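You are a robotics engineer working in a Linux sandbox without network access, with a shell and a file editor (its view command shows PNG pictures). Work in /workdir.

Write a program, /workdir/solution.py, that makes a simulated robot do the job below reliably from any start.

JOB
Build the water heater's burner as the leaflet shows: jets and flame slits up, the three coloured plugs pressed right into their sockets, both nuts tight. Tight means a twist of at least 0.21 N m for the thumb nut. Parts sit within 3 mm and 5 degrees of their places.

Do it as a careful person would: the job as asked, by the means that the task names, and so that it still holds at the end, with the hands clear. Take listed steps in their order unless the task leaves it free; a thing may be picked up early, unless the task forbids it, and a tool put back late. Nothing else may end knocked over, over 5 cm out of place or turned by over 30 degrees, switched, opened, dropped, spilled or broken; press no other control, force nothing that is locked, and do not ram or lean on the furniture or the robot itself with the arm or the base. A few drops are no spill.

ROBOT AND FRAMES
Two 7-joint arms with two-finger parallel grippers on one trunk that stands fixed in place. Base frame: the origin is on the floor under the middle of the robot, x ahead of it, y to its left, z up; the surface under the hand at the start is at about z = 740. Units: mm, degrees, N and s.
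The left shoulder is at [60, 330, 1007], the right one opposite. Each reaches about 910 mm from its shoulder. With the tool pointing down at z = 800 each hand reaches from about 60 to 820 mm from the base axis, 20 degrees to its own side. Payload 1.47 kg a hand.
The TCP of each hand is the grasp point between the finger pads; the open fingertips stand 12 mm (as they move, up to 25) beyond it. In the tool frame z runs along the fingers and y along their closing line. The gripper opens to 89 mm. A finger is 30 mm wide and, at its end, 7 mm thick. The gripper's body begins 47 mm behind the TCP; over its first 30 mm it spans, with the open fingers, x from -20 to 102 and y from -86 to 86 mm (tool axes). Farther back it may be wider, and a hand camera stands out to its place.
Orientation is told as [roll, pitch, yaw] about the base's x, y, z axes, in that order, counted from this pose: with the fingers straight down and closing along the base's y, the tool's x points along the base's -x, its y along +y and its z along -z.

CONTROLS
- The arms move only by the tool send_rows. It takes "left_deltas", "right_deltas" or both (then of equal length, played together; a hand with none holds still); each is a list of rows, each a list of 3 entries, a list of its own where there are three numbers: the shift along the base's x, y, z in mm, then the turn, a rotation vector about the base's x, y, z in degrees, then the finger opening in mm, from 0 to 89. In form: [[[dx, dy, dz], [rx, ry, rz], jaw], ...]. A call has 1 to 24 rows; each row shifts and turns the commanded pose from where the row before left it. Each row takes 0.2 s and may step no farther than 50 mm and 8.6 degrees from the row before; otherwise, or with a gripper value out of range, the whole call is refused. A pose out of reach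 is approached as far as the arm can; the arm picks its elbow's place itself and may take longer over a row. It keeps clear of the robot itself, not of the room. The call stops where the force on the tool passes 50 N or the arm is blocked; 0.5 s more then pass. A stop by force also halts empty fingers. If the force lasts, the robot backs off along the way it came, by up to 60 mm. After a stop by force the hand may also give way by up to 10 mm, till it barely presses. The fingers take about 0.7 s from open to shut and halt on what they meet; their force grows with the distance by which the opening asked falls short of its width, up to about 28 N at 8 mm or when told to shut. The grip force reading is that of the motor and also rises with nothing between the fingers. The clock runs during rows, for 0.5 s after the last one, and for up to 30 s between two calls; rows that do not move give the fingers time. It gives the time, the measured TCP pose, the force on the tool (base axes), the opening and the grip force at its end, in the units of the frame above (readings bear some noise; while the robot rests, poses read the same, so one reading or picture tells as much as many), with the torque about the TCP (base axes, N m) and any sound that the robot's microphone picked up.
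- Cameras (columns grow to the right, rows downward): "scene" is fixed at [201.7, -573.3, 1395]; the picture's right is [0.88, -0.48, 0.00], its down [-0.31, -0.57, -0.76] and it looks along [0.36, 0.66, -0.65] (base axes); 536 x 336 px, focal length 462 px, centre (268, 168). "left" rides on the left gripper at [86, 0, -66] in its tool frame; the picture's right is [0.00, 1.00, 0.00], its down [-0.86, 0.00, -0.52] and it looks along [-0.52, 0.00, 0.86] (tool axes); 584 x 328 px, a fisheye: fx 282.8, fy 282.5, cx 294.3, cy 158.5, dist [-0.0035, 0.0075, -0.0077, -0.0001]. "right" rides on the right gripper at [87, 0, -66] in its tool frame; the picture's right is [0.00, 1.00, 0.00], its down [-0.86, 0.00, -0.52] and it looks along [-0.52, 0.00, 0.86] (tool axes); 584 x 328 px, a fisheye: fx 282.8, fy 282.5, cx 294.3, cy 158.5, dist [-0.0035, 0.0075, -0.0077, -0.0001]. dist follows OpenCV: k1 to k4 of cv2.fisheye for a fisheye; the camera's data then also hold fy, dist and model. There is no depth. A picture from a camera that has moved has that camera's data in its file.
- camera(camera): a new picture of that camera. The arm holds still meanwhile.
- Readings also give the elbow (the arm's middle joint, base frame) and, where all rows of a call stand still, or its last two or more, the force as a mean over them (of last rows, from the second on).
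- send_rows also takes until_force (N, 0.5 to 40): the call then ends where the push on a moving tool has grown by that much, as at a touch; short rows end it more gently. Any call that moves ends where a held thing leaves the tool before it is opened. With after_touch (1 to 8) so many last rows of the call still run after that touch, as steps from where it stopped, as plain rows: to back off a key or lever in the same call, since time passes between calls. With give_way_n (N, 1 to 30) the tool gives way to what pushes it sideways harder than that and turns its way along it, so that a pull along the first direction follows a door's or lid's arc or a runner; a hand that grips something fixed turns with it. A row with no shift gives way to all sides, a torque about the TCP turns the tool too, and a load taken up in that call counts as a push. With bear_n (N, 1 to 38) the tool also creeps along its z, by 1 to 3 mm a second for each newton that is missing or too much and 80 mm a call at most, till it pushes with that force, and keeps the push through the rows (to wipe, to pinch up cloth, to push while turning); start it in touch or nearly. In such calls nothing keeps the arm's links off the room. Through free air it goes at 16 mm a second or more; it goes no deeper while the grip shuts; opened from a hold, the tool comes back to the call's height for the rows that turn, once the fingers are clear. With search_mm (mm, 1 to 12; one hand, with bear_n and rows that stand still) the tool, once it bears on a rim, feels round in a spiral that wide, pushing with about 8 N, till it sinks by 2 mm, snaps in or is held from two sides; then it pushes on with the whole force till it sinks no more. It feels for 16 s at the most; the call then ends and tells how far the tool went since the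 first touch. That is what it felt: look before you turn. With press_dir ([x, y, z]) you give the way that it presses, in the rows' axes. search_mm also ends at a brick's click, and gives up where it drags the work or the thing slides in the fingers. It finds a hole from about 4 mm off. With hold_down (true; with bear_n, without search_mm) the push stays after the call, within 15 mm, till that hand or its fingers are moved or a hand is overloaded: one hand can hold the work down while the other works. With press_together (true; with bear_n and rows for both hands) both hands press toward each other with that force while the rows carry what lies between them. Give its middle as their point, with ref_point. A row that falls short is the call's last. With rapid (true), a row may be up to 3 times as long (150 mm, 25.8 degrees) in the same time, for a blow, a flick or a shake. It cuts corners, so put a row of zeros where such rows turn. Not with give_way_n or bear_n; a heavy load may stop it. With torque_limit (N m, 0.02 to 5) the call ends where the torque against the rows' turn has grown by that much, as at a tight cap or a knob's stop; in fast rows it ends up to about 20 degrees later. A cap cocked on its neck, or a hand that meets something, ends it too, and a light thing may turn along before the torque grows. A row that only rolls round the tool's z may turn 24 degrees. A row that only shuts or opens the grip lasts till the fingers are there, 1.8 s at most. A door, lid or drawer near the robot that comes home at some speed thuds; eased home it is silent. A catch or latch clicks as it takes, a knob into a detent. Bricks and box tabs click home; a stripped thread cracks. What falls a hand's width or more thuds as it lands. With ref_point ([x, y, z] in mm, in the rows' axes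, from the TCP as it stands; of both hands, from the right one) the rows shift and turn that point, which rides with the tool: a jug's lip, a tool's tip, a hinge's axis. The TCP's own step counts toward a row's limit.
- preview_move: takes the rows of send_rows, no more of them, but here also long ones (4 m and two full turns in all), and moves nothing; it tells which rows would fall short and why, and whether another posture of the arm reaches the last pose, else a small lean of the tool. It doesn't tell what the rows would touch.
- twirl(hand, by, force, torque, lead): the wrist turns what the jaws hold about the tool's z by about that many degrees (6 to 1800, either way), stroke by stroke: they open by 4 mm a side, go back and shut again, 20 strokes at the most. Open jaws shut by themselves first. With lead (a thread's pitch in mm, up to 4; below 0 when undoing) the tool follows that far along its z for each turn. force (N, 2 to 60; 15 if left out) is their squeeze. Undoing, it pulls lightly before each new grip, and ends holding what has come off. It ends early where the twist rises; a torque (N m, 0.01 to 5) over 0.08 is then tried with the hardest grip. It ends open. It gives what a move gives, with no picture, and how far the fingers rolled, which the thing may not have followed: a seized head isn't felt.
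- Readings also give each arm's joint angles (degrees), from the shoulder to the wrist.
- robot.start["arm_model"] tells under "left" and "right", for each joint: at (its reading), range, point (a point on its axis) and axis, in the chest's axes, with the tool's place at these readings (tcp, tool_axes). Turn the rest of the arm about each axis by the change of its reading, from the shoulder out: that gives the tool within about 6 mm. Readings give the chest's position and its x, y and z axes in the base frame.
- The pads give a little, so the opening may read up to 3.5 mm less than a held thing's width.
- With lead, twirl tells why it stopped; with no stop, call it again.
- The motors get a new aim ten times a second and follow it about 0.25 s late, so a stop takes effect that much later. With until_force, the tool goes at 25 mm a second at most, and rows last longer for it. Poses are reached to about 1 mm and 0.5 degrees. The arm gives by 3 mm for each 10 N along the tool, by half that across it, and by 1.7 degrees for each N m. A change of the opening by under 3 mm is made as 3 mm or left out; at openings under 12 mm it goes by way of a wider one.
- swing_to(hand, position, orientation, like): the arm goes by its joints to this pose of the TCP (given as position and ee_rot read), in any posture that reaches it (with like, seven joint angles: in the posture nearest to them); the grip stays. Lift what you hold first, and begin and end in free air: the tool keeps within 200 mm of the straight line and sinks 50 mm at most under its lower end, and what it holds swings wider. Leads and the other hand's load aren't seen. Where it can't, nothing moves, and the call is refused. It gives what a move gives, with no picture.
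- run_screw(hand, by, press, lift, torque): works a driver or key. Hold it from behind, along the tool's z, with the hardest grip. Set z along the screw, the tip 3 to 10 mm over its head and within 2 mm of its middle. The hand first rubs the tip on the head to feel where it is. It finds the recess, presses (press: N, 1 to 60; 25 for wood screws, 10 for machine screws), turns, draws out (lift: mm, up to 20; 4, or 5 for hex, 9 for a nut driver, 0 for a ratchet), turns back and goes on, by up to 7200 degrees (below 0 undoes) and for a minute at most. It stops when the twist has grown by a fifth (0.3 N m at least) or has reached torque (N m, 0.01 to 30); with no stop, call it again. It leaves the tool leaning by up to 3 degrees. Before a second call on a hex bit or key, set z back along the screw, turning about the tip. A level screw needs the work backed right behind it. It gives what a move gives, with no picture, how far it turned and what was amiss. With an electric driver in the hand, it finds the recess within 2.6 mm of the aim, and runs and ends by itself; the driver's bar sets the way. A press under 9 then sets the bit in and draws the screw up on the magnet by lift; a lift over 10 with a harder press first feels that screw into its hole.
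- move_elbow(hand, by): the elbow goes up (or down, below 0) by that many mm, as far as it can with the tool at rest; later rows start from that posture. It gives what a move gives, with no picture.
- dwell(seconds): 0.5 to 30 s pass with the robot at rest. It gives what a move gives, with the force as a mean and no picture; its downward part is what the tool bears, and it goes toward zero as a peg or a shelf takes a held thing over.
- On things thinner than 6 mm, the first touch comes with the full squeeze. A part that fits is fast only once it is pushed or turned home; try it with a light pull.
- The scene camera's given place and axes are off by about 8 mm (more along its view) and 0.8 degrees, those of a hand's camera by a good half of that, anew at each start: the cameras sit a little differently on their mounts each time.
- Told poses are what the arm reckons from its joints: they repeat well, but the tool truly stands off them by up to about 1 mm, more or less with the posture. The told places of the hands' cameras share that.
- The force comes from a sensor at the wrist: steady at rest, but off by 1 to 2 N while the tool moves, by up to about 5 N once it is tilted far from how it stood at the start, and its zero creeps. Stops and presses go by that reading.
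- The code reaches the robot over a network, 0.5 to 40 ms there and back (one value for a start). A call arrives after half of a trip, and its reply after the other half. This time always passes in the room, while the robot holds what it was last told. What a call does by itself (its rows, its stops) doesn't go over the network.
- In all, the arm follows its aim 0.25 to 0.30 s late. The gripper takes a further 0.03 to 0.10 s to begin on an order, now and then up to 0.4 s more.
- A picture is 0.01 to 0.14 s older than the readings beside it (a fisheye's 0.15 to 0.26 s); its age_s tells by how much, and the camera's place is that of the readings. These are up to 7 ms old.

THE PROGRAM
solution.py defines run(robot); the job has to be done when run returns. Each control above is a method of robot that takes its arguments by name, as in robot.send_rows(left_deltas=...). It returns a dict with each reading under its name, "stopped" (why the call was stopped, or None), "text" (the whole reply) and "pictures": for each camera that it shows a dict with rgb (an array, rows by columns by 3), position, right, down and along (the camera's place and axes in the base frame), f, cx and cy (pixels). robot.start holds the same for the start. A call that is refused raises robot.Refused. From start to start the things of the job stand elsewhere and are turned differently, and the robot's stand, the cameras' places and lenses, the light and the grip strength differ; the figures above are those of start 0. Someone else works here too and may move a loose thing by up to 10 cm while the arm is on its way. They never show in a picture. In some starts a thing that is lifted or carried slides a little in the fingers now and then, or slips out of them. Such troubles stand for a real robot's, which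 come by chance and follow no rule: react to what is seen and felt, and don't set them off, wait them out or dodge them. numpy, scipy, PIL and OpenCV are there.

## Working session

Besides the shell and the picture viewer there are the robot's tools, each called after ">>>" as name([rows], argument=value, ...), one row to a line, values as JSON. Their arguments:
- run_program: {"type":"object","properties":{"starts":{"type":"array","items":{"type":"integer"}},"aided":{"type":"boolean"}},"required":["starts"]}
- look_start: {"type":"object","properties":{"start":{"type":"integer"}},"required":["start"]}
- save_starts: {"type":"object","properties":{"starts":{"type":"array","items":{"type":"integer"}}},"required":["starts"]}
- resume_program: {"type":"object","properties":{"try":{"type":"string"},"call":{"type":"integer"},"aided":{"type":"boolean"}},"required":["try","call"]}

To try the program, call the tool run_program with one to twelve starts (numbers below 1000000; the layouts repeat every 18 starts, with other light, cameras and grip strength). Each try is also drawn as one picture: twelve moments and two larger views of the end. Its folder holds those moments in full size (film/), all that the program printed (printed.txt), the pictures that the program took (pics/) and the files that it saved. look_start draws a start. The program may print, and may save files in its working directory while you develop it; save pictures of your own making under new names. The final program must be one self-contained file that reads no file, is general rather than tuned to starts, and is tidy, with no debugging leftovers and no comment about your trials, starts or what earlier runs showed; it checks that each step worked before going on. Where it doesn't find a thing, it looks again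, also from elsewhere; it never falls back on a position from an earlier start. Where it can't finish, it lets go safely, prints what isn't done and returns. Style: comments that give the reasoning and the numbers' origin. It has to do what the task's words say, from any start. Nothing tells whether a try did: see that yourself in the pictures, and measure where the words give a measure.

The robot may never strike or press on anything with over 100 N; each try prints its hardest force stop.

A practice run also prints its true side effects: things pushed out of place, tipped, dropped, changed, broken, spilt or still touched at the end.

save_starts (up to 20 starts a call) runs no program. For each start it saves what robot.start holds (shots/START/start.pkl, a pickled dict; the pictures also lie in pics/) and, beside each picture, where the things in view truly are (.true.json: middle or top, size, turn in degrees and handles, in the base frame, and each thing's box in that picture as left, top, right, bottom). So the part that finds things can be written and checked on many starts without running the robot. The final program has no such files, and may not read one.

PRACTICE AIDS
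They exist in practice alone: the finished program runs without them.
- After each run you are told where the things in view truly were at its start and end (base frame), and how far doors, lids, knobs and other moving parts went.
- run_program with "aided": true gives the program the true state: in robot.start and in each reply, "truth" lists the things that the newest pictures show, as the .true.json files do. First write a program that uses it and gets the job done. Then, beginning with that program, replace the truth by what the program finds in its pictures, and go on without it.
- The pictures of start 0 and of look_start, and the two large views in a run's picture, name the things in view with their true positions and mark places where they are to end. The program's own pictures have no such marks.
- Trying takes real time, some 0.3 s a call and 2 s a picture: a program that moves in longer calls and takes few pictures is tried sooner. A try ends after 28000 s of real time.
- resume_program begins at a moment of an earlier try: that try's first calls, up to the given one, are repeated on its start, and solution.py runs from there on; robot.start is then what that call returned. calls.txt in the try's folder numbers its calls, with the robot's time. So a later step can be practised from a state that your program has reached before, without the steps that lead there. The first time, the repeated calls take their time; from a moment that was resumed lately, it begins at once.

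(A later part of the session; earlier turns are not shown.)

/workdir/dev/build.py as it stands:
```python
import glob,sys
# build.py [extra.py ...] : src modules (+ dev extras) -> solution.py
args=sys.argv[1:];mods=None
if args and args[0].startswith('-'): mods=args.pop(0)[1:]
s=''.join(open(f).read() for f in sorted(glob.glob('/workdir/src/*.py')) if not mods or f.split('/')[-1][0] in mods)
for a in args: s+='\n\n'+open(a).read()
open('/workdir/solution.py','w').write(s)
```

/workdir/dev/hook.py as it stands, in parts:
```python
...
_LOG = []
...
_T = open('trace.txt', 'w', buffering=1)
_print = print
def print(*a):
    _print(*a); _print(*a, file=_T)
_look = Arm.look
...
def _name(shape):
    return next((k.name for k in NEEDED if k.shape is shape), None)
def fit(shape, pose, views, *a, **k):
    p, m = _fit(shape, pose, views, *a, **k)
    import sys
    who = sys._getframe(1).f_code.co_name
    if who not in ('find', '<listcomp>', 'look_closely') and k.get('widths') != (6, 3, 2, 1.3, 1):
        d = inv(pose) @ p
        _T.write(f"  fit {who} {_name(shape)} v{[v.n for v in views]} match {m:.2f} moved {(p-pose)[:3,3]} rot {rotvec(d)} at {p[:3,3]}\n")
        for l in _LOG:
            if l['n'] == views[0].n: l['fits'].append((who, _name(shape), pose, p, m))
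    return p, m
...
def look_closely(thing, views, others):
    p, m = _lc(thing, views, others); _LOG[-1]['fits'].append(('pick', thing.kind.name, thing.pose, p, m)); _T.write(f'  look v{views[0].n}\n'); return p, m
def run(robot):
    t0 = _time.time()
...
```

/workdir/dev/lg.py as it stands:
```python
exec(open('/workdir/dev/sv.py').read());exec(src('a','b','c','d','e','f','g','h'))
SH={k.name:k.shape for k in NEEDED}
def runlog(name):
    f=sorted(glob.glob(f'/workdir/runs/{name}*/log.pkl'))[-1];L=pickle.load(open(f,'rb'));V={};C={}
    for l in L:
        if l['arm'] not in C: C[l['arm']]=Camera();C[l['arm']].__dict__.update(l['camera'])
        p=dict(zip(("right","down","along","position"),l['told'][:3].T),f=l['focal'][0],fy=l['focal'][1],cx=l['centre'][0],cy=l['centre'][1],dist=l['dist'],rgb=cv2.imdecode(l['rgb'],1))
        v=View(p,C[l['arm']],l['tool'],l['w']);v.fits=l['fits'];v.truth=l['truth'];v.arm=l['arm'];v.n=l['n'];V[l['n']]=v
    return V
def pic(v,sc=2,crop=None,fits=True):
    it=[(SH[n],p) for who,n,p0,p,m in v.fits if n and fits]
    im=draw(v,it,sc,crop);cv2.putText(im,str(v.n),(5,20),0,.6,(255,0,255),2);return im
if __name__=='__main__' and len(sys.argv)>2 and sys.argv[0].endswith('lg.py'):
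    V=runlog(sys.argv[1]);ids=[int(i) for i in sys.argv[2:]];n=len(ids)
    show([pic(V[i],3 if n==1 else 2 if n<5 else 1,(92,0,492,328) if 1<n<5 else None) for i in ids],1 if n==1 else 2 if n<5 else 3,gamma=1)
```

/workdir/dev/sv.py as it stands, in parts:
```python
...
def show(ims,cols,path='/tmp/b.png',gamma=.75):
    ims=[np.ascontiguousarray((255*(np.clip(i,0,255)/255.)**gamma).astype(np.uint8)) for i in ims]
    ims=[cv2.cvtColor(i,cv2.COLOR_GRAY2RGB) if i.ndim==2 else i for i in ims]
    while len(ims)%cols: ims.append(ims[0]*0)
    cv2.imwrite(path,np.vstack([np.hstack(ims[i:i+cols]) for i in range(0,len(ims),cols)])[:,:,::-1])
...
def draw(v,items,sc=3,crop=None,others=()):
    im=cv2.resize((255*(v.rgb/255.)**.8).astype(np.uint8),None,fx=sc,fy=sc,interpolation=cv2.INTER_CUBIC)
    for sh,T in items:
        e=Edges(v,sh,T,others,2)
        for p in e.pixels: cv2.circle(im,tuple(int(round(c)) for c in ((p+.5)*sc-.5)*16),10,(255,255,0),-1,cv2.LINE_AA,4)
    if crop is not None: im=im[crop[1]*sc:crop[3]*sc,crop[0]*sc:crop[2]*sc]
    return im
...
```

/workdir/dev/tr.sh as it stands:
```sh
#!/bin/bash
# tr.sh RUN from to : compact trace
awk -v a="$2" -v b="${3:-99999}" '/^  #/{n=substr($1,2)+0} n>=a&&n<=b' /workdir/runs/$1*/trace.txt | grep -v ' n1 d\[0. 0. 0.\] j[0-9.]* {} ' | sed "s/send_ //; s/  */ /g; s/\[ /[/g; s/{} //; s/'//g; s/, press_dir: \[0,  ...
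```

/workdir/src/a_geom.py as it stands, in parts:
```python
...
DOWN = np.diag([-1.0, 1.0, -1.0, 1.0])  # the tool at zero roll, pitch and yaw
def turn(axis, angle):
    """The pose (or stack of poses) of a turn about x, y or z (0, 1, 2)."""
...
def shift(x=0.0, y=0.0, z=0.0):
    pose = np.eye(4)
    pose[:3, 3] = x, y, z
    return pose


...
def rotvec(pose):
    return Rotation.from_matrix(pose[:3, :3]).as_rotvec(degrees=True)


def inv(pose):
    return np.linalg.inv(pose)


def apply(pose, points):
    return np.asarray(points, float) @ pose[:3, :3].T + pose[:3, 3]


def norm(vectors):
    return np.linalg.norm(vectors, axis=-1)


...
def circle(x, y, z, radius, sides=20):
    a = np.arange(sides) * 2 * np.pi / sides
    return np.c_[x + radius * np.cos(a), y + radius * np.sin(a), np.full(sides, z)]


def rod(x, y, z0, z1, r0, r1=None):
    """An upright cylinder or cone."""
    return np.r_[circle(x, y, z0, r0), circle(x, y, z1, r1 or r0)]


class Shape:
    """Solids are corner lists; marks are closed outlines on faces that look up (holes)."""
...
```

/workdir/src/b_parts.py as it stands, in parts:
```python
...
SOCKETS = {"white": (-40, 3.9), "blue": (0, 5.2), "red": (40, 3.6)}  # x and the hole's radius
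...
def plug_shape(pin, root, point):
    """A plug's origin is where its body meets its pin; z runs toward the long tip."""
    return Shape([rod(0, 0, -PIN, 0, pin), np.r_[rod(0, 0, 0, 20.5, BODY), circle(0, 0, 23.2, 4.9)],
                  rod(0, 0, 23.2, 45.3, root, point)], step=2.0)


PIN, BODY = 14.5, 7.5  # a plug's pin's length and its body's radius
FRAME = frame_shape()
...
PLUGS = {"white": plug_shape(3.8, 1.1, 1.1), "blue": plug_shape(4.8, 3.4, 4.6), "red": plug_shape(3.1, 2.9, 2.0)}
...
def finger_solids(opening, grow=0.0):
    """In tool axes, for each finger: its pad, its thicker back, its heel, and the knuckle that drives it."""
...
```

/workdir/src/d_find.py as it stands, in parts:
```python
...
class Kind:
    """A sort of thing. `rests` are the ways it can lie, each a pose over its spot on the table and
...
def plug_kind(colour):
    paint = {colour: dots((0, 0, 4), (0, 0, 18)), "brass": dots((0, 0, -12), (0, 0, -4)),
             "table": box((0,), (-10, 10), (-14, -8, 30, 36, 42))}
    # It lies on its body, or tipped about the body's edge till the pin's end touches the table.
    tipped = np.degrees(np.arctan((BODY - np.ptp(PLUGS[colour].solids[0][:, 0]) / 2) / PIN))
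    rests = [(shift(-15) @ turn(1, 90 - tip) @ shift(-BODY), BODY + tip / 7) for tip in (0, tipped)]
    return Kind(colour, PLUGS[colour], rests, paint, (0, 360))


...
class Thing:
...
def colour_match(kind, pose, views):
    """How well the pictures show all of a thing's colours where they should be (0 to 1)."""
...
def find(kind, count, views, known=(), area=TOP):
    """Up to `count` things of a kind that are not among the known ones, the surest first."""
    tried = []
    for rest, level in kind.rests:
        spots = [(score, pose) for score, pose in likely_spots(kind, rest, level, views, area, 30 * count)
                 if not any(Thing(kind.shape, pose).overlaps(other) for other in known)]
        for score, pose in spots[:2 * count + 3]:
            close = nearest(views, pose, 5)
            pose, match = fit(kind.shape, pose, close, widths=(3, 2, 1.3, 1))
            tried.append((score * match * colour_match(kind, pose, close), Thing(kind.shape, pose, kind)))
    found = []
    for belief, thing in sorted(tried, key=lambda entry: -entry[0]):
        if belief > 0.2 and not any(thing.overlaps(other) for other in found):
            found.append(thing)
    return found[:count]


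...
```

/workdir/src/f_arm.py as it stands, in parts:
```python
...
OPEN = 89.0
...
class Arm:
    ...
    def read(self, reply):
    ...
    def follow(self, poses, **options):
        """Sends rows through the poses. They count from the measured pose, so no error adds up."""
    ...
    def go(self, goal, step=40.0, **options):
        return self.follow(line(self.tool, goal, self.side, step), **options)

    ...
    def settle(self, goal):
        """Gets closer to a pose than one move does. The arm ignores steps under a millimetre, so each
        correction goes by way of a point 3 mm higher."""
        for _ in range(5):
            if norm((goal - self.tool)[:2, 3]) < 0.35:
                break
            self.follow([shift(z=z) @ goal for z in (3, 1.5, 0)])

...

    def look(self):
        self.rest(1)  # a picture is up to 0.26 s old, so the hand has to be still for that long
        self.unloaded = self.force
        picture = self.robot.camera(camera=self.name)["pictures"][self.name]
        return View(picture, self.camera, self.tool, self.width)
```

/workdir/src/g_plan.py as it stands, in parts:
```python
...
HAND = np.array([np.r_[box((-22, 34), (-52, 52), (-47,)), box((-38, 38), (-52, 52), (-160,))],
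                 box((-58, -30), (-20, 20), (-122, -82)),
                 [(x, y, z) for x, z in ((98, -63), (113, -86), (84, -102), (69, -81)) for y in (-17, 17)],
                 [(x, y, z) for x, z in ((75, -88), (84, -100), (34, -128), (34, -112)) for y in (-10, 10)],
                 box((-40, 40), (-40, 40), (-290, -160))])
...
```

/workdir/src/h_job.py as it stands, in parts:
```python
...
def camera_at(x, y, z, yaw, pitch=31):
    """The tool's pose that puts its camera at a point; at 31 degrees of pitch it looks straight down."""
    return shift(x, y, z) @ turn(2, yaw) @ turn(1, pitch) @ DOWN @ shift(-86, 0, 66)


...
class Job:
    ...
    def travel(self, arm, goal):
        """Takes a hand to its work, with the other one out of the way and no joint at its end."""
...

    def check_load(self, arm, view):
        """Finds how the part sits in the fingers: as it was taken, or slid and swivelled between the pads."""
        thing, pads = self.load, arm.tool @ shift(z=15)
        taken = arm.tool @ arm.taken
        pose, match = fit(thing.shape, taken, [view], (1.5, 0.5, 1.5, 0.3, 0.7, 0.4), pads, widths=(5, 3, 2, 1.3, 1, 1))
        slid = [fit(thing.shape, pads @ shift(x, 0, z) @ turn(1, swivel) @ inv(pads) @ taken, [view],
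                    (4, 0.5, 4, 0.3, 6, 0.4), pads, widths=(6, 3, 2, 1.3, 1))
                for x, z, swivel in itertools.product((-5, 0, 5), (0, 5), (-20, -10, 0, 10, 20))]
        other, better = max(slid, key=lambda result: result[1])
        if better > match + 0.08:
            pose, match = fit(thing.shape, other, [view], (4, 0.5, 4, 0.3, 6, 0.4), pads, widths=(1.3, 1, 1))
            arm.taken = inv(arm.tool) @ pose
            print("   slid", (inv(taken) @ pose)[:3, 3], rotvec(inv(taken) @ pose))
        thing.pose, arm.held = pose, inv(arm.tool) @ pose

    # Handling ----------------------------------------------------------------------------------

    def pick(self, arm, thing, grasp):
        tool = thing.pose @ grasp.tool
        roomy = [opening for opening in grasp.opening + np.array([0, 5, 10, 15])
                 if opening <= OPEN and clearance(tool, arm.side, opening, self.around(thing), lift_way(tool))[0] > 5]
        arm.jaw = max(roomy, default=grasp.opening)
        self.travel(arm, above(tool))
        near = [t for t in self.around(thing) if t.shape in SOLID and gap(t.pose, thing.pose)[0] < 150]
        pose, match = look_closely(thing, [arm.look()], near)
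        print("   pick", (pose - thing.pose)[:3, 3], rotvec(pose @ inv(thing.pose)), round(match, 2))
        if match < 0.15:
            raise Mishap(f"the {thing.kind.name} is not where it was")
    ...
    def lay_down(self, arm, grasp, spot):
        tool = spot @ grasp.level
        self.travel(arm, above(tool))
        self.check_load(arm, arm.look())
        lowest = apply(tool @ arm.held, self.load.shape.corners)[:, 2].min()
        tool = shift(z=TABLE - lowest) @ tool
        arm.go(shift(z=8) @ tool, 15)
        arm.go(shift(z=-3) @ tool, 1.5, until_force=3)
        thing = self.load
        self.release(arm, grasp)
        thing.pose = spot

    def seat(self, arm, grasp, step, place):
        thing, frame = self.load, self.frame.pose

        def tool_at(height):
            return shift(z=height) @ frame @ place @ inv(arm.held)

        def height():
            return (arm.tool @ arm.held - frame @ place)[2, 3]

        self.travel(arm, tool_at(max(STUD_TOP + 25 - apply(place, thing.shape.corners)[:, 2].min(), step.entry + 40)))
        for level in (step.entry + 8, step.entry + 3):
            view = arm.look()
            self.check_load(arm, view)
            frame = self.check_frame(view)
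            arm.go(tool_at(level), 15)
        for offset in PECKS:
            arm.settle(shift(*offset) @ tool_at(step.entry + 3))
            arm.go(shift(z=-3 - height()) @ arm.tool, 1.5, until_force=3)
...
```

```bash
cd /workdir && dev/tr.sh 019 104 135 200; python3 - <<'E'
exec(open('/workdir/dev/lg.py').read())
V=runlog('019');ids=[i for i in V if i>108][:4];print(ids)
print([t for t in V[ids[0]].truth['things'] if 'spark' in t['name']] if isinstance(V[ids[0]].truth,dict) else [t for t in V[ids[0]].truth if 'spark' in t['name']])
show([draw(V[i],[(SH[f[1]],f[3]) for f in V[i].fits if f[1]=='white'][-1:],4,(242,110,342,328)) for i in ids],4,gamma=1)
E
```

```text
 #104 l n3 d[0.7 0.8 -0.1] j0.0 -> p[573.5 61.6 793.1] F[0.5 -0.3 -1.3] T[0.06, 0.07, 0.03] w18.0 
 #105 l n3 d[-0.5 -0.6 0.7] j0.0 -> p[573. 60.8 794.1] F[0.6 0.1 -1. ] T[-0.01, 0.08, 0.02] w18.0 
 #106 l n13 d[0. 0. -18.6] j0.0 {until_force: 3} -> p[573.1 60.4 780.6] F[0.2 -0.2 -0.9] T[-0.06, 0.05, 0.01] w18.0 the force on the tool changed by as much as was asked; the commanded pose n
 touch (0, 0) 2.2 [0.1 -0.6]
 #107 l n6 d[0. 0.2 -5.6] j0.0 {until_force: 5} -> p[573.4 60.6 778.7] F[0.7 0. -0.4] T[0.04, 0.04, -0.01] w18.0 the force on the tool changed by as much as was asked; the commanded pose n
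 height 0.4
 #108 l n3 d[0. 0. 0.] j26.0 -> p[573.3 60.8 778.6] F[0.4 0. -0.1] T[0.01, 0.05, 0.03] w25.6 
 #109 l n4 d[0.2 0. 50. ] j26.0 -> p[573.1 61.3 828.2] F[0.5 -0.5 0.1] T[0.05, 0.06, 0.02] w25.6 
white plug
 #110 l n22 d[183.8 -153.3 -4.9] j38.0 -> p[756.5 -93.3 823.5] F[-0.3 0.6 -0.5] T[-0.08, -0.08, -0.07] w37.6 q[37 64 -6 53 -23 34 49]
 look v112
 pick [0. 0.9 0.5] [-0.3 -14.3 3.7] 0.21
 #113 l n3 d[-5.9 1.2 -25.4] j38.0 -> p[750.7 -92.2 798.2] F[0. 0.5 -0.3] T[-0.06, -0.03, -0.1] w37.6 
 #114 l n10 d[0.2 0. -29.3] j38.0 {until_force: 5} -> p[750.4 -92. 769. ] F[0.1 0.7 0.1] T[-0.08, 0.0, -0.11] w37.6 
 #115 l n3 d[0. 0. 0.] j0.0 -> p[750.5 -91.8 769. ] F[0.1 0.7 0.1] T[-0.07, 0.01, -0.11] w14.8 
 #116 l n4 d[0.4 -0.4 49.9] j0.0 -> p[750.7 -91.5 818. ] F[0.6 0.6 -0.2] T[-0.06, 0.05, -0.1] w14.8 
 fit check_load white v[118] match 0.32 moved [-0.5 -0.4 1. ] rot [0.1 0. 0. ] at [772. -92.4 798.6]
 fit check_load white v[118] match 0.43 moved [-0. -0.2 0. ] rot [0.1 -1.1 -0. ] at [771.7 -92.5 803.8]
 slid [-6.2 0.5 0.8] [0.2 13.3 -0. ]
 #119 l n24 d[-242.3 150.7 79.1] j0.0 -> p[509.6 59.3 898.5] F[1.1 0.3 -0.5] T[0.02, 0.1, 0.09] w15.2 q[55 30 -7 96 -41 82 -35]
 #120 l n2 d[-21.8 12.2 3.9] j0.0 -> p[487.8 71.6 902.4] F[0.5 0. -0.3] T[0.04, 0.05, 0.04] w15.2 
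 fit check_load white v[122] match 0.45 moved [0.9 1.2 0.7] rot [0.2 -0. -0.1] at [495.3 91.3 886.4]
 fit check_load white v[122] match 0.62 moved [-0.1 -0.3 -0.1] rot [0.3 2.5 -0.1] at [496.4 93.8 886.7]
 slid [4.1 -0.6 1.1] [0.9 -6.3 -0.2]
 fit check_frame frame v[122] match 0.65 moved [-0.1 -0.2 -0.2] rot [-0.1 0. -0. ] at [572.9 49.6 739.8]
 #123 l n5 d[-1.9 -2.3 -70.2] j0.0 -> p[486. 68.6 832.3] F[0.6 0.2 0. ] T[-0.01, 0.08, 0.05] w14.8 
 fit check_load white v[125] match 0.42 moved [0. -0.6 -0.6] rot [-0.1 0.1 -0. ] at [494. 88.7 814.1]
 fit check_frame frame v[125] match 0.59 moved [-0.2 0.2 -0.2] rot [-0.3 0.1 0. ] at [572.7 49.8 739.8]
 #126 l n1 d[0.2 1.1 -4.5] j0.0 -> p[486.8 69.7 828. ] F[0.9 0.1 -0.1] T[-0.01, 0.1, 0.07] w14.8 
 #127 l n3 d[-0.6 0.3 -0. ] j0.0 -> p[485.4 70.7 828.1] F[1. -0.3 -0.4] T[0.07, 0.11, 0.1] w14.8 
 #128 l n3 d[0.8 -0.7 -0.1] j0.0 -> p[486.2 69.4 827.7] F[0.9 0.1 -0.2] T[0.01, 0.09, 0.08] w14.8 
 #129 l n3 d[0. 0.6 0.3] j0.0 -> p[485.9 70.6 827.7] F[0.8 0. 0. ] T[0.0, 0.09, 0.08] w14.8 
 #130 l n3 d[0.3 -0.6 0.3] j0.0 -> p[486.3 69.7 828.7] F[0.9 -0.2 -0.3] T[0.04, 0.1, 0.09] w14.8 
 #131 l n15 d[0. 0. -21.1] j0.0 {until_force: 3} -> p[486.1 69.8 825.4] F[0.8 -0.2 0. ] T[0.05, 0.07, 0.08] w14.8 the force on the tool changed by as much as was asked; the commanded pose n q[52 32 -4
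 touch (0, 0) 14.8 [-0.1 -0.2]
 #132 l n1 d[0. 0. 3.] j0.0 -> p[486. 69.9 828.6] F[0.9 -0.1 -0.3] T[0.03, 0.1, 0.08] w14.8 
 #133 l n3 d[1.3 0.1 -0.6] j0.0 -> p[488. 70. 827.4] F[1.1 0.1 -0.4] T[0.03, 0.11, 0.1] w14.8 
 #134 l n3 d[-0.7 0. 0.6] j0.0 -> p[487.3 69.5 828.3] F[1. 0.2 -0.4] T[0.02, 0.1, 0.09] w14.8 
 #135 l n3 d[0. 0.5 -0.3] j0.0 -> p[487.4 70.5 828.6] F[0.5 0.2 -0.2] T[-0.01, 0.06, 0.03] w14.8 
[112, 118, 122, 125]
[{'name': 'spark plug', 'centre': [757.0, -92.0, 748.0], 'size': [15.0, 15.0, 60.0], 'yaw': 159.0, 'tilt': 103, 'foot_top_z': [734.0, 763.0]}]
```

View /tmp/b.png

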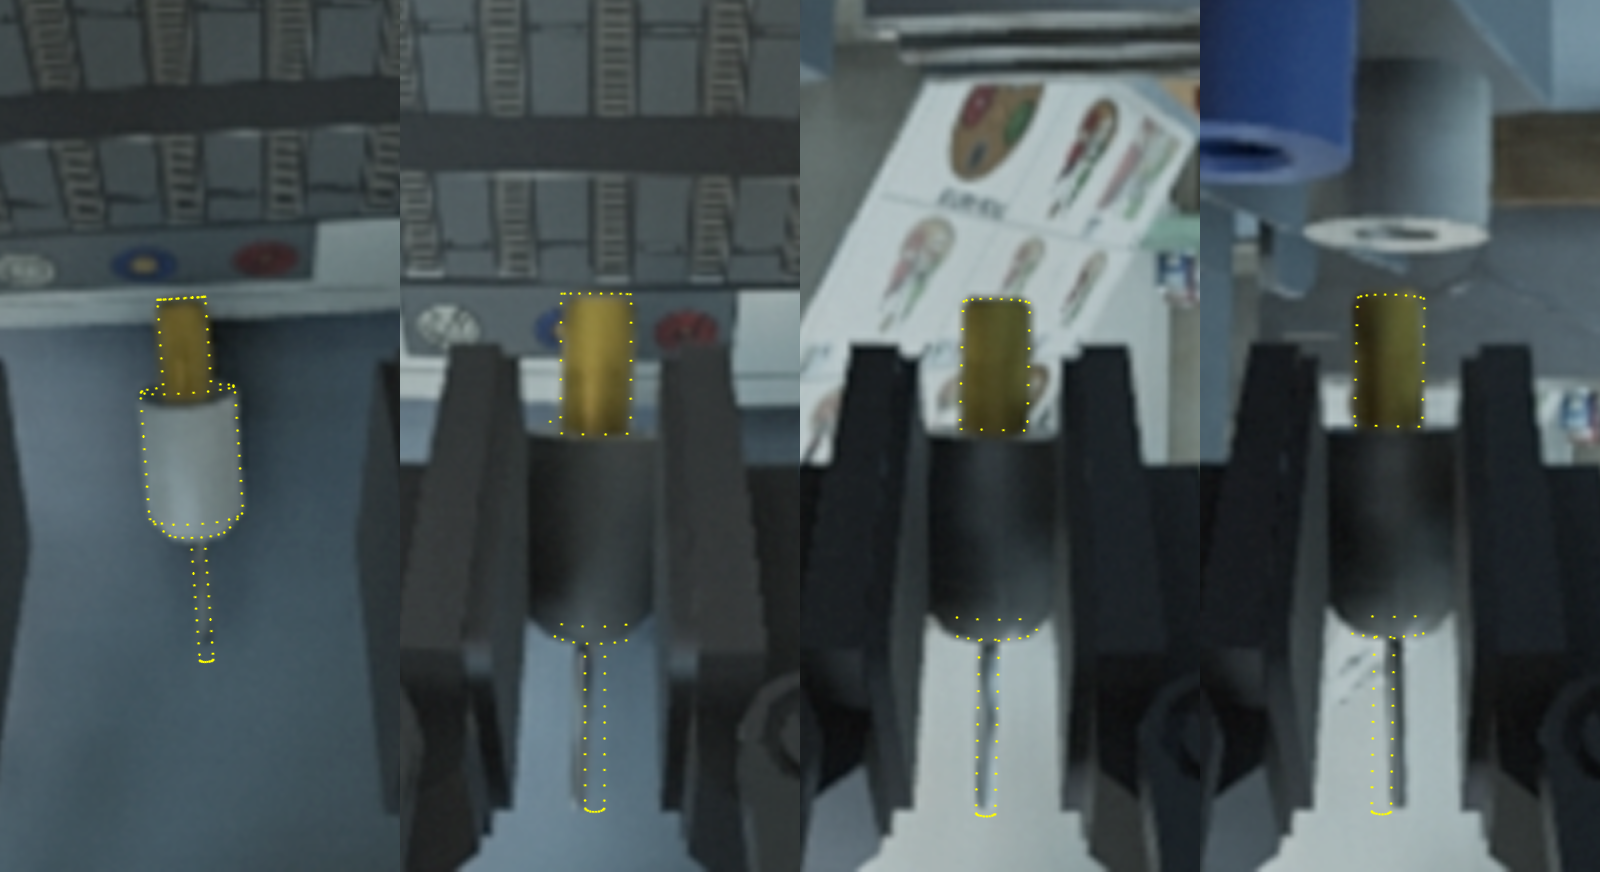

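```bash
cd /workdir && python3 - <<'E'
p='/workdir/src/b_parts.py';s=open(p).read()
old=s[s.index("    return Shape([rod(0, 0, -PIN"):s.index("PIN, BODY =")]
new='''    shape = Shape([rod(0, 0, -PIN, 0, pin), np.r_[rod(0, 0, 0, 20.5, BODY), circle(0, 0, 23.2, 4.9)],
                   rod(0, 0, 23.2, 45.3, root, point)], step=2.0)
    if point < 1.5:  # a thin, shiny wire shows its highlights rather than its edges
        shape.lengths[shape.solid == 2] *= 0.25
    return shape


'''
s=s.replace(old,new);open(p,'w').write(s)

p='/workdir/src/d_find.py';s=open(p).read()
old=s[s.index("    # It lies on its body, or"):s.index("    return Kind(colour, PLUGS")]
new='''    # It lies on its body, or tipped by 13 degrees over the body's shoulder, on the end of its tip.
    rests = [(shift(5.5) @ turn(1, 90 + tip) @ shift(-BODY, 0, -20.5), BODY + tip / 10) for tip in (0, 13)]
'''
s=s.replace(old,new)
s=s.replace('''            tried.append((score * match * colour_match(kind, pose, close), Thing(kind.shape, pose, kind)))''','''            # From afar a part on its stand is hard to tell from one on the table, and is the likelier.
            belief = score * match * colour_match(kind, pose, close) * (1.3 if apply(rest, kind.shape.corners)[:, 2].min() > 4 else 1)
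            tried.append((belief, Thing(kind.shape, pose, kind)))''')
open(p,'w').write(s)

p='/workdir/src/f_arm.py';s=open(p).read()
s=s.replace('''        correction goes by way of a point 3 mm higher."""''','''        correction goes by way of a point 3 mm higher; half of each error is chance and is left alone."""''')
s=s.replace('''            if norm((goal - self.tool)[:2, 3]) < 0.35:
                break
            self.follow([shift(z=z) @ goal for z in (3, 1.5, 0)])''','''            error = (self.tool - goal)[:2, 3]
            if norm(error) < 0.35:
                break
            self.follow([shift(*error * min(0.5, 0.4 / norm(error)), z) @ goal for z in (3, 1.5, 0)])''')
s=s.replace('''    def look(self):''','''    def body(self):
        """The hand as a thing that hides others."""
        return Thing(Shape([*finger_solids(self.width, 1.0), *HAND], step=200.0), self.tool)

    def look(self):''')
open(p,'w').write(s)

p='/workdir/src/h_job.py';s=open(p).read()
old=s[s.index("    def check_load("):s.index("    # Handling")]
new='''    def check_load(self, arm, view):
        """Fits the part in the fingers with the hand's own camera; returns whether it sits as it was taken."""
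        thing, pads = self.load, arm.tool @ shift(z=15)
        taken = arm.tool @ arm.taken
        thing.pose, match = fit(thing.shape, taken, [view], (1.5, 0.3, 1.5, 0.2, 0.3, 0.3), pads, widths=(5, 3, 2, 1.3, 1, 1))
        arm.held = inv(arm.tool) @ thing.pose
        print("   held", (arm.held - arm.taken)[:3, 3], rotvec(arm.held @ inv(arm.taken)), round(match, 2))

    def inspect(self, arm):
        """Shows the part to the other hand's camera, which sees from the side how it has slid or swivelled."""
        thing, helper = self.load, self.arms[-arm.side]
        self.travel(arm, shift(480, 100 * arm.side, 1060) @ turn(2, 180) @ DOWN)
        helper.jaw = OPEN
        helper.go(camera_at(480, -200 * arm.side, 1110, 90 * arm.side, -45))
        helper.go(shift(y=90 * arm.side) @ helper.tool)
        view, pads = helper.look(), arm.tool @ shift(z=15)
        helper.go(shift(y=-90 * arm.side) @ helper.tool)
        hand = [arm.body()]
        fits = [fit(thing.shape, pads @ shift(x, 0, z) @ turn(1, swivel) @ inv(pads) @ arm.tool @ arm.taken, [view],
                    (5, 0.5, 5, 0.3, 8, 0.3), pads, hand, (5, 3, 2, 1.3, 1))
                for x, z, swivel in itertools.product((0, -6, 6), (0, 6), (0, -12, 12, -24, 24))]
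        pose, match = max(fits, key=lambda result: result[1])
        print("   inspect", (inv(arm.tool) @ pose - arm.taken)[:3, 3], rotvec(inv(arm.tool) @ pose @ inv(arm.taken)), round(match, 2))
        arm.taken = inv(arm.tool) @ pose
        self.check_load(arm, arm.look())

'''
s=s.replace(old,new)
s=s.replace('''        self.travel(arm, tool_at(max(''','''        if step.kind.name in SOCKETS:
            self.inspect(arm)
        self.travel(arm, tool_at(max(''')
s=s.replace("1.5, until_force=3)\n            print","1.5, until_force=7)\n            print")
open(p,'w').write(s)
p='/workdir/dev/hook.py';s=open(p).read()
s=s.replace("if who not in ('find', '<listcomp>', 'look_closely') and k.get('widths') != (6, 3, 2, 1.3, 1):","""if who == 'inspect':
        f = _LOG[-1]['fits']
        if not f or f[0][4] < m: f[:] = [(who, _name(shape), pose, p, m)]
    elif who not in ('find', '<listcomp>', 'look_closely'):""")
s=s.replace("""        _T.write(f"  fit {who}""","""        if who != 'check_load': _T.write(f"  fit {who}""")
s=s.replace("    _print(*a); _print(*a, file=_T)","""    if not str(a[0]).startswith('   '): _print(*a)
    _print(*a, *([f"v{_LOG[-1]['n']}"] if _LOG and str(a[0]).startswith('   ') else []), file=_T)""")
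s=s.replace(" _T.write(f'  look v{views[0].n}\\n');","").replace("[-700:]","[-300:]")
open(p,'w').write(s)
E
cat > dev/sm.sh <<'E'
#!/bin/bash
# sm.sh RUN : summary lines of the trace
for d in /workdir/runs/$1*; do echo "== $d"; grep -v '^  #\|^  fit\|^    ' $d/trace.txt | sed "s/  */ /g; s/\[ /[/g; s/ \]/]/g; s/-0\. /0 /g; s/-0\.\]/0]/g; s/\. / /g" | awk '/^ /{printf " |%s",$0;next}{printf "\n%s",$0}' | cut -c1-${2:-900}; echo; done
E
chmod +x dev/sm.sh; python3 dev/build.py dev/hook.py
```

```text
(no output)
```

>>> run_program(starts=[12], aided=true)

```text
start 12: the program ran to its end; ended at 901 s after 487 calls; force stops 0; side effects: none; picture: runs/020_start12/film.png
truly, at the start (base frame, mm): burner frame middle [555.0, 50.0, 794.0], turned -90.0 degrees; jet manifold middle [682.0, 54.0, 753.0], turned -89.0 degrees; burner bar middle [539.0, 297.0, 775.0], turned -101.0 degrees; burner bar middle [532.0, 263.0, 775.0], turned -101.0 degrees; burner bar middle [526.0, 230.0, 775.0], turned -101.0 degrees; burner bar middle [527.0, -116.0, 775.0], turned -96.0 degrees; burner bar middle [523.0, -150.0, 775.0], turned -96.0 degrees; burner bar middle [520.0, -184.0, 775.0], turned -96.0 degrees; clamp strap middle [739.0, 72.0, 756.0], turned -88.0 degrees; thumb nut middle [710.0, 290.0, 747.0], turned -73.0 degrees; thumb nut middle [637.0, 264.0, 747.0], turned 80.0 degrees; pilot nozzle middle [384.0, -27.0, 747.0], turned -46.0 degrees; spark plug middle [757.0, -92.0, 748.0], turned 159.0 degrees; flame probe middle [714.0, -210.0, 747.0], turned 31.0 degrees; slotted block middle [523.0, -150.0, 751.0], turned -96.0 degrees; filter housing middle [503.0, -300.0, 793.0], turned 90.0 degrees
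truly, at the end (base frame, mm): burner frame middle [557.0, 49.0, 794.0], turned -90.0 degrees; jet manifold middle [575.0, 49.0, 757.0], turned 90.0 degrees; burner bar middle [574.0, -26.0, 799.0], turned -90.0 degrees; burner bar middle [575.0, 4.0, 799.0], turned -90.0 degrees; burner bar middle [575.0, 34.0, 799.0], turned -90.0 degrees; burner bar middle [575.0, 124.0, 799.0], turned -90.0 degrees; burner bar middle [575.0, 94.0, 799.0], turned -90.0 degrees; burner bar middle [575.0, 64.0, 799.0], turned -90.0 degrees; clamp strap middle [575.0, 49.0, 832.0], turned 90.0 degrees; thumb nut middle [574.0, -64.0, 846.0], turned -8.0 degrees; thumb nut middle [574.0, 162.0, 846.0], turned 78.0 degrees; pilot nozzle middle [495.0, 49.0, 808.0], turned 174.0 degrees; spark plug middle [495.0, 89.0, 812.0], turned 118.0 degrees; flame probe middle [495.0, 9.0, 807.0], turned 140.0 degrees; slotted block middle [523.0, -150.0, 751.0], turned -96.0 degrees; probe block middle [648.0, -150.0, 751.0], turned -90.0 degrees
jet manifold
white plug
blue plug
red plug
bar 1
bar 2
bar 3
bar 4
bar 5
bar 6
clamp strap
thumb nut 1
thumb nut 2
rm)
    ~~~~~~~~^^^^^
  File "solution.py", line 1082, in park
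    if not self.move(arm, parked(arm.side)):
           ~~~~~~~~~^^^^^^^^^^^^^^^^^^^^^^^
  File "solution.py", line 1076, in move
    raise Mishap("there is no free way for the hand")
<run_path>.Mishap: there is no free way for the hand

real s 495
```

```bash
cd /workdir && dev/sm.sh 020
```

```text
== /workdir/runs/020_start12

jet manifold | pick [-0.1 0 -0.1] [0 0 -0.3] 0.36 v89 | held [0.4 0.1 0.1] [0 0 -0.2] 0.63 v95 | held [0.3 0.4 0.3] [0 0.1 0] 0.6 v99 | held [-0.7 0.1 1.8] [0 -0.1 0.] 0.58 v102 | touch (0, 0) -1.0 [0 0.1] v102 | height -1.0 v102
white plug | pick [-0.4 -0.5 0.] [0 0 0.3] 0.4 v111 | held [-0.9 0 0.4] [0 0.1 -0.1] 0.59 v117 | held [-0.8 0 0.5] [0 0 0] 0.58 v120 | pick [-1 -0.9 0.3] [0 0 0.] 0.51 v127 | held [-0.5 -0.1 0.6] [0 0 0.] 0.57 v133 | inspect [-0.1 0 1.8] [0 0.3 0.] 0.64 v138 | held [-0.1 0.3 -1.6] [-0.1 0 0.] 0.76 v141 | held [-1.4 0.4 -0.8] [-0.1 0 0.] 0.66 v146 | held [-1.2 0.2 -0.9] [-0.1 0 0.1] 0.62 v149 | touch (0, 0) 7.0 [0.1 -0.9] v149 | height 3.1 v149
blue plug | pick [0.9 -0.4 -0.3] [0 0 -0.4] 0.5 v166 | held [0.4 0.6 -0.5] [0 0 -0.3] 0.72 v172 | inspect [2 0.1 1.3] [0 0 0] 0.72 v178 | held [0 -0.2 -1.7] [0.1 0 -0.1] 0.67 v181 | held [-1.3 0 -0.8] [0.1 0 -0.3] 0.75 v186 | held [-0.9 -0.2 -1.] [0.1 0 -0.2] 0.69 v189 | touch (0, 0) 12.3 [0.1 0.3] v189 | touch [1.1 0.] 12.4 [0 0.2] v189 | touch [0.6 1.] 12.7 [0.8 0.4] v189 | touch [-0.5 1.] 4.9 [0.3 0.2] v189 | height 0.5 v189
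red plug | pick [-0.9 -0.9 -0.2] [0 0 -0.2] 0.41 v219 | held [-0.8 0.4 -0.5] [0 0.1 0] 0.67 v225 | held [-1.6 0.4 -1.8] [0 0 0.2] 0.65 v228 | pick [0.5 1 -0.3] [0 0 0] 0.44 v236 | held [-0.1 -0.2 0.2] [0.1 0 -0.1] 0.67 v242 | inspect [0.6 0.1 1.6] [0 0.3 0] 0.75 v247 | held [0.1 0 -2.2] [0 0 0.] 0.62 v250 | held [-1.1 0.1 -1.] [-0.1 0 0.1] 0.73 v255 | held [-1 0.1 -1.1] [-0.1 0 0.1] 0.69 v258 | touch (0, 0) 7.5 [0.2 -0.7] v258 | height -0.5 v258
bar 1 | pick [-0.4 -0.8 -0.2] [0 0 0] 0.33 v273 | held [-1 -0.3 1.2] [0.1 -0.1 -0.2] 0.58 v279 | held [-0.3 -0.2 -0.4] [0.1 0 -0.1] 0.48 v282 | held [-0.1 -0.1 -0.1] [0.1 -0.2 -0.1] 0.48 v285 | touch (0, 0) -0.1 [0.2 0.3] v285 | height -0.2 v285
bar 2 | pick [0 -0.4 -0.2] [0 0 0.5] 0.3 v300 | held [-0.6 0.1 0.] [0.1 0 0.] 0.58 v306 | held [-0.5 -0.1 -1.] [0 0 -0.1] 0.59 v309 | held [-0.9 -0.1 0.2] [0.1 -0.1 0] 0.53 v312 | touch (0, 0) 0.4 [-0.2 0.] v312 | height 0.1 v312
bar 3 | pick [0 -0.9 0.1] [0 0 -0.2] 0.44 v323 | held [-0.1 -0.1 -0.8] [0.1 -0.1 0.] 0.53 v329 | held [0.1 -0.1 -0.1] [0 -0.1 0.1] 0.58 v332 | held [-0.8 -0.2 -0.9] [0.1 0 -0.1] 0.61 v335 | touch (0, 0) -0.2 [-0.8 0.2] v335 | height -0.3 v335
bar 4 | pick [-0.5 -0.1 0] [0 0 -0.2] 0.34 v348 | held [-0.2 0 0.4] [0.1 0.1 0] 0.52 v354 | held [0.1 -0.1 -0.8] [0 0 0] 0.62 v357 | held [-0.4 -0.1 0.3] [0.1 0 -0.1] 0.66 v360 | touch (0, 0) 5.9 [-0.7 -0.7] v360 | height 5.5 v360
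bar 5 | pick [-0.1 0 0.1] [0 0 0] 0.31 v368 | held [0.1 -0.1 0.6] [0 -0.1 0.] 0.43 v374 | held [-0.3 -0.2 0.4] [0.1 -0.1 -0.1] 0.46 v377 | held [-0.6 0 0.9] [0.1 -0.1 0] 0.51 v380 | touch (0, 0) 0.0 [-0.3 -0.7] v380 | height 0.0 v380
bar 6 | pick [0.6 0 -0.1] [0 0 -0.1] 0.35 v393 | held [-0.8 -0.2 0.6] [0 0.1 -0.2] 0.53 v399 | held [-0.6 0 1.7] [0.1 0 0.] 0.57 v402 | held [-0.2 0.1 1.1] [0 -0.1 0.1] 0.48 v405 | touch (0, 0) 2.2 [0.8 -0.1] v405 | height 2.2 v405
clamp strap | pick [-0.2 0.3 -0.3] [0 0 -0.1] 0.4 v416 | held [0.2 0.4 0.2] [0 0.1 0.] 0.77 v422 | held [-0.2 -0.2 -0.4] [0 0.1 0] 0.62 v426 | held [0 0 -0.3] [0 0.1 -0.1] 0.56 v429 | touch (0, 0) 0.4 [0.8 -1.1] v429 | height 0.4 v429
thumb nut 1 | pick [0 0 -0.2] [0 0 -0.2] 0.57 v442 | held [-1.1 0 -0.2] [0 0 0] 0.69 v448 | held [-0.7 0 -0.5] [0 0 0] 0.71 v451 | held [-0.8 0 -0.9] [0 0 0] 0.73 v454 | touch (0, 0) 6.2 [-0.2 0.3] v454 | height 4.0 v454
thumb nut 2 | pick [0.1 -0.4 0.1] [0 0 -0.1] 0.45 v467 | held [-0.6 -0.3 -1.2] [0 0 0.] 0.72 v473 | held [0 -0.1 -1.7] [0 0 0.] 0.6 v476 | held [-0.2 -0.2 -1.8] [0 0 0.] 0.63 v479 | touch (0, 0) 7.3 [-0.3 -0.5] v479 | height 4.4 v479
rm) | File "solution.py", line 1082, in park | File "solution.py", line 1076, in move
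<run_path>.Mishap: there is no free way for the hand

real s 495
```

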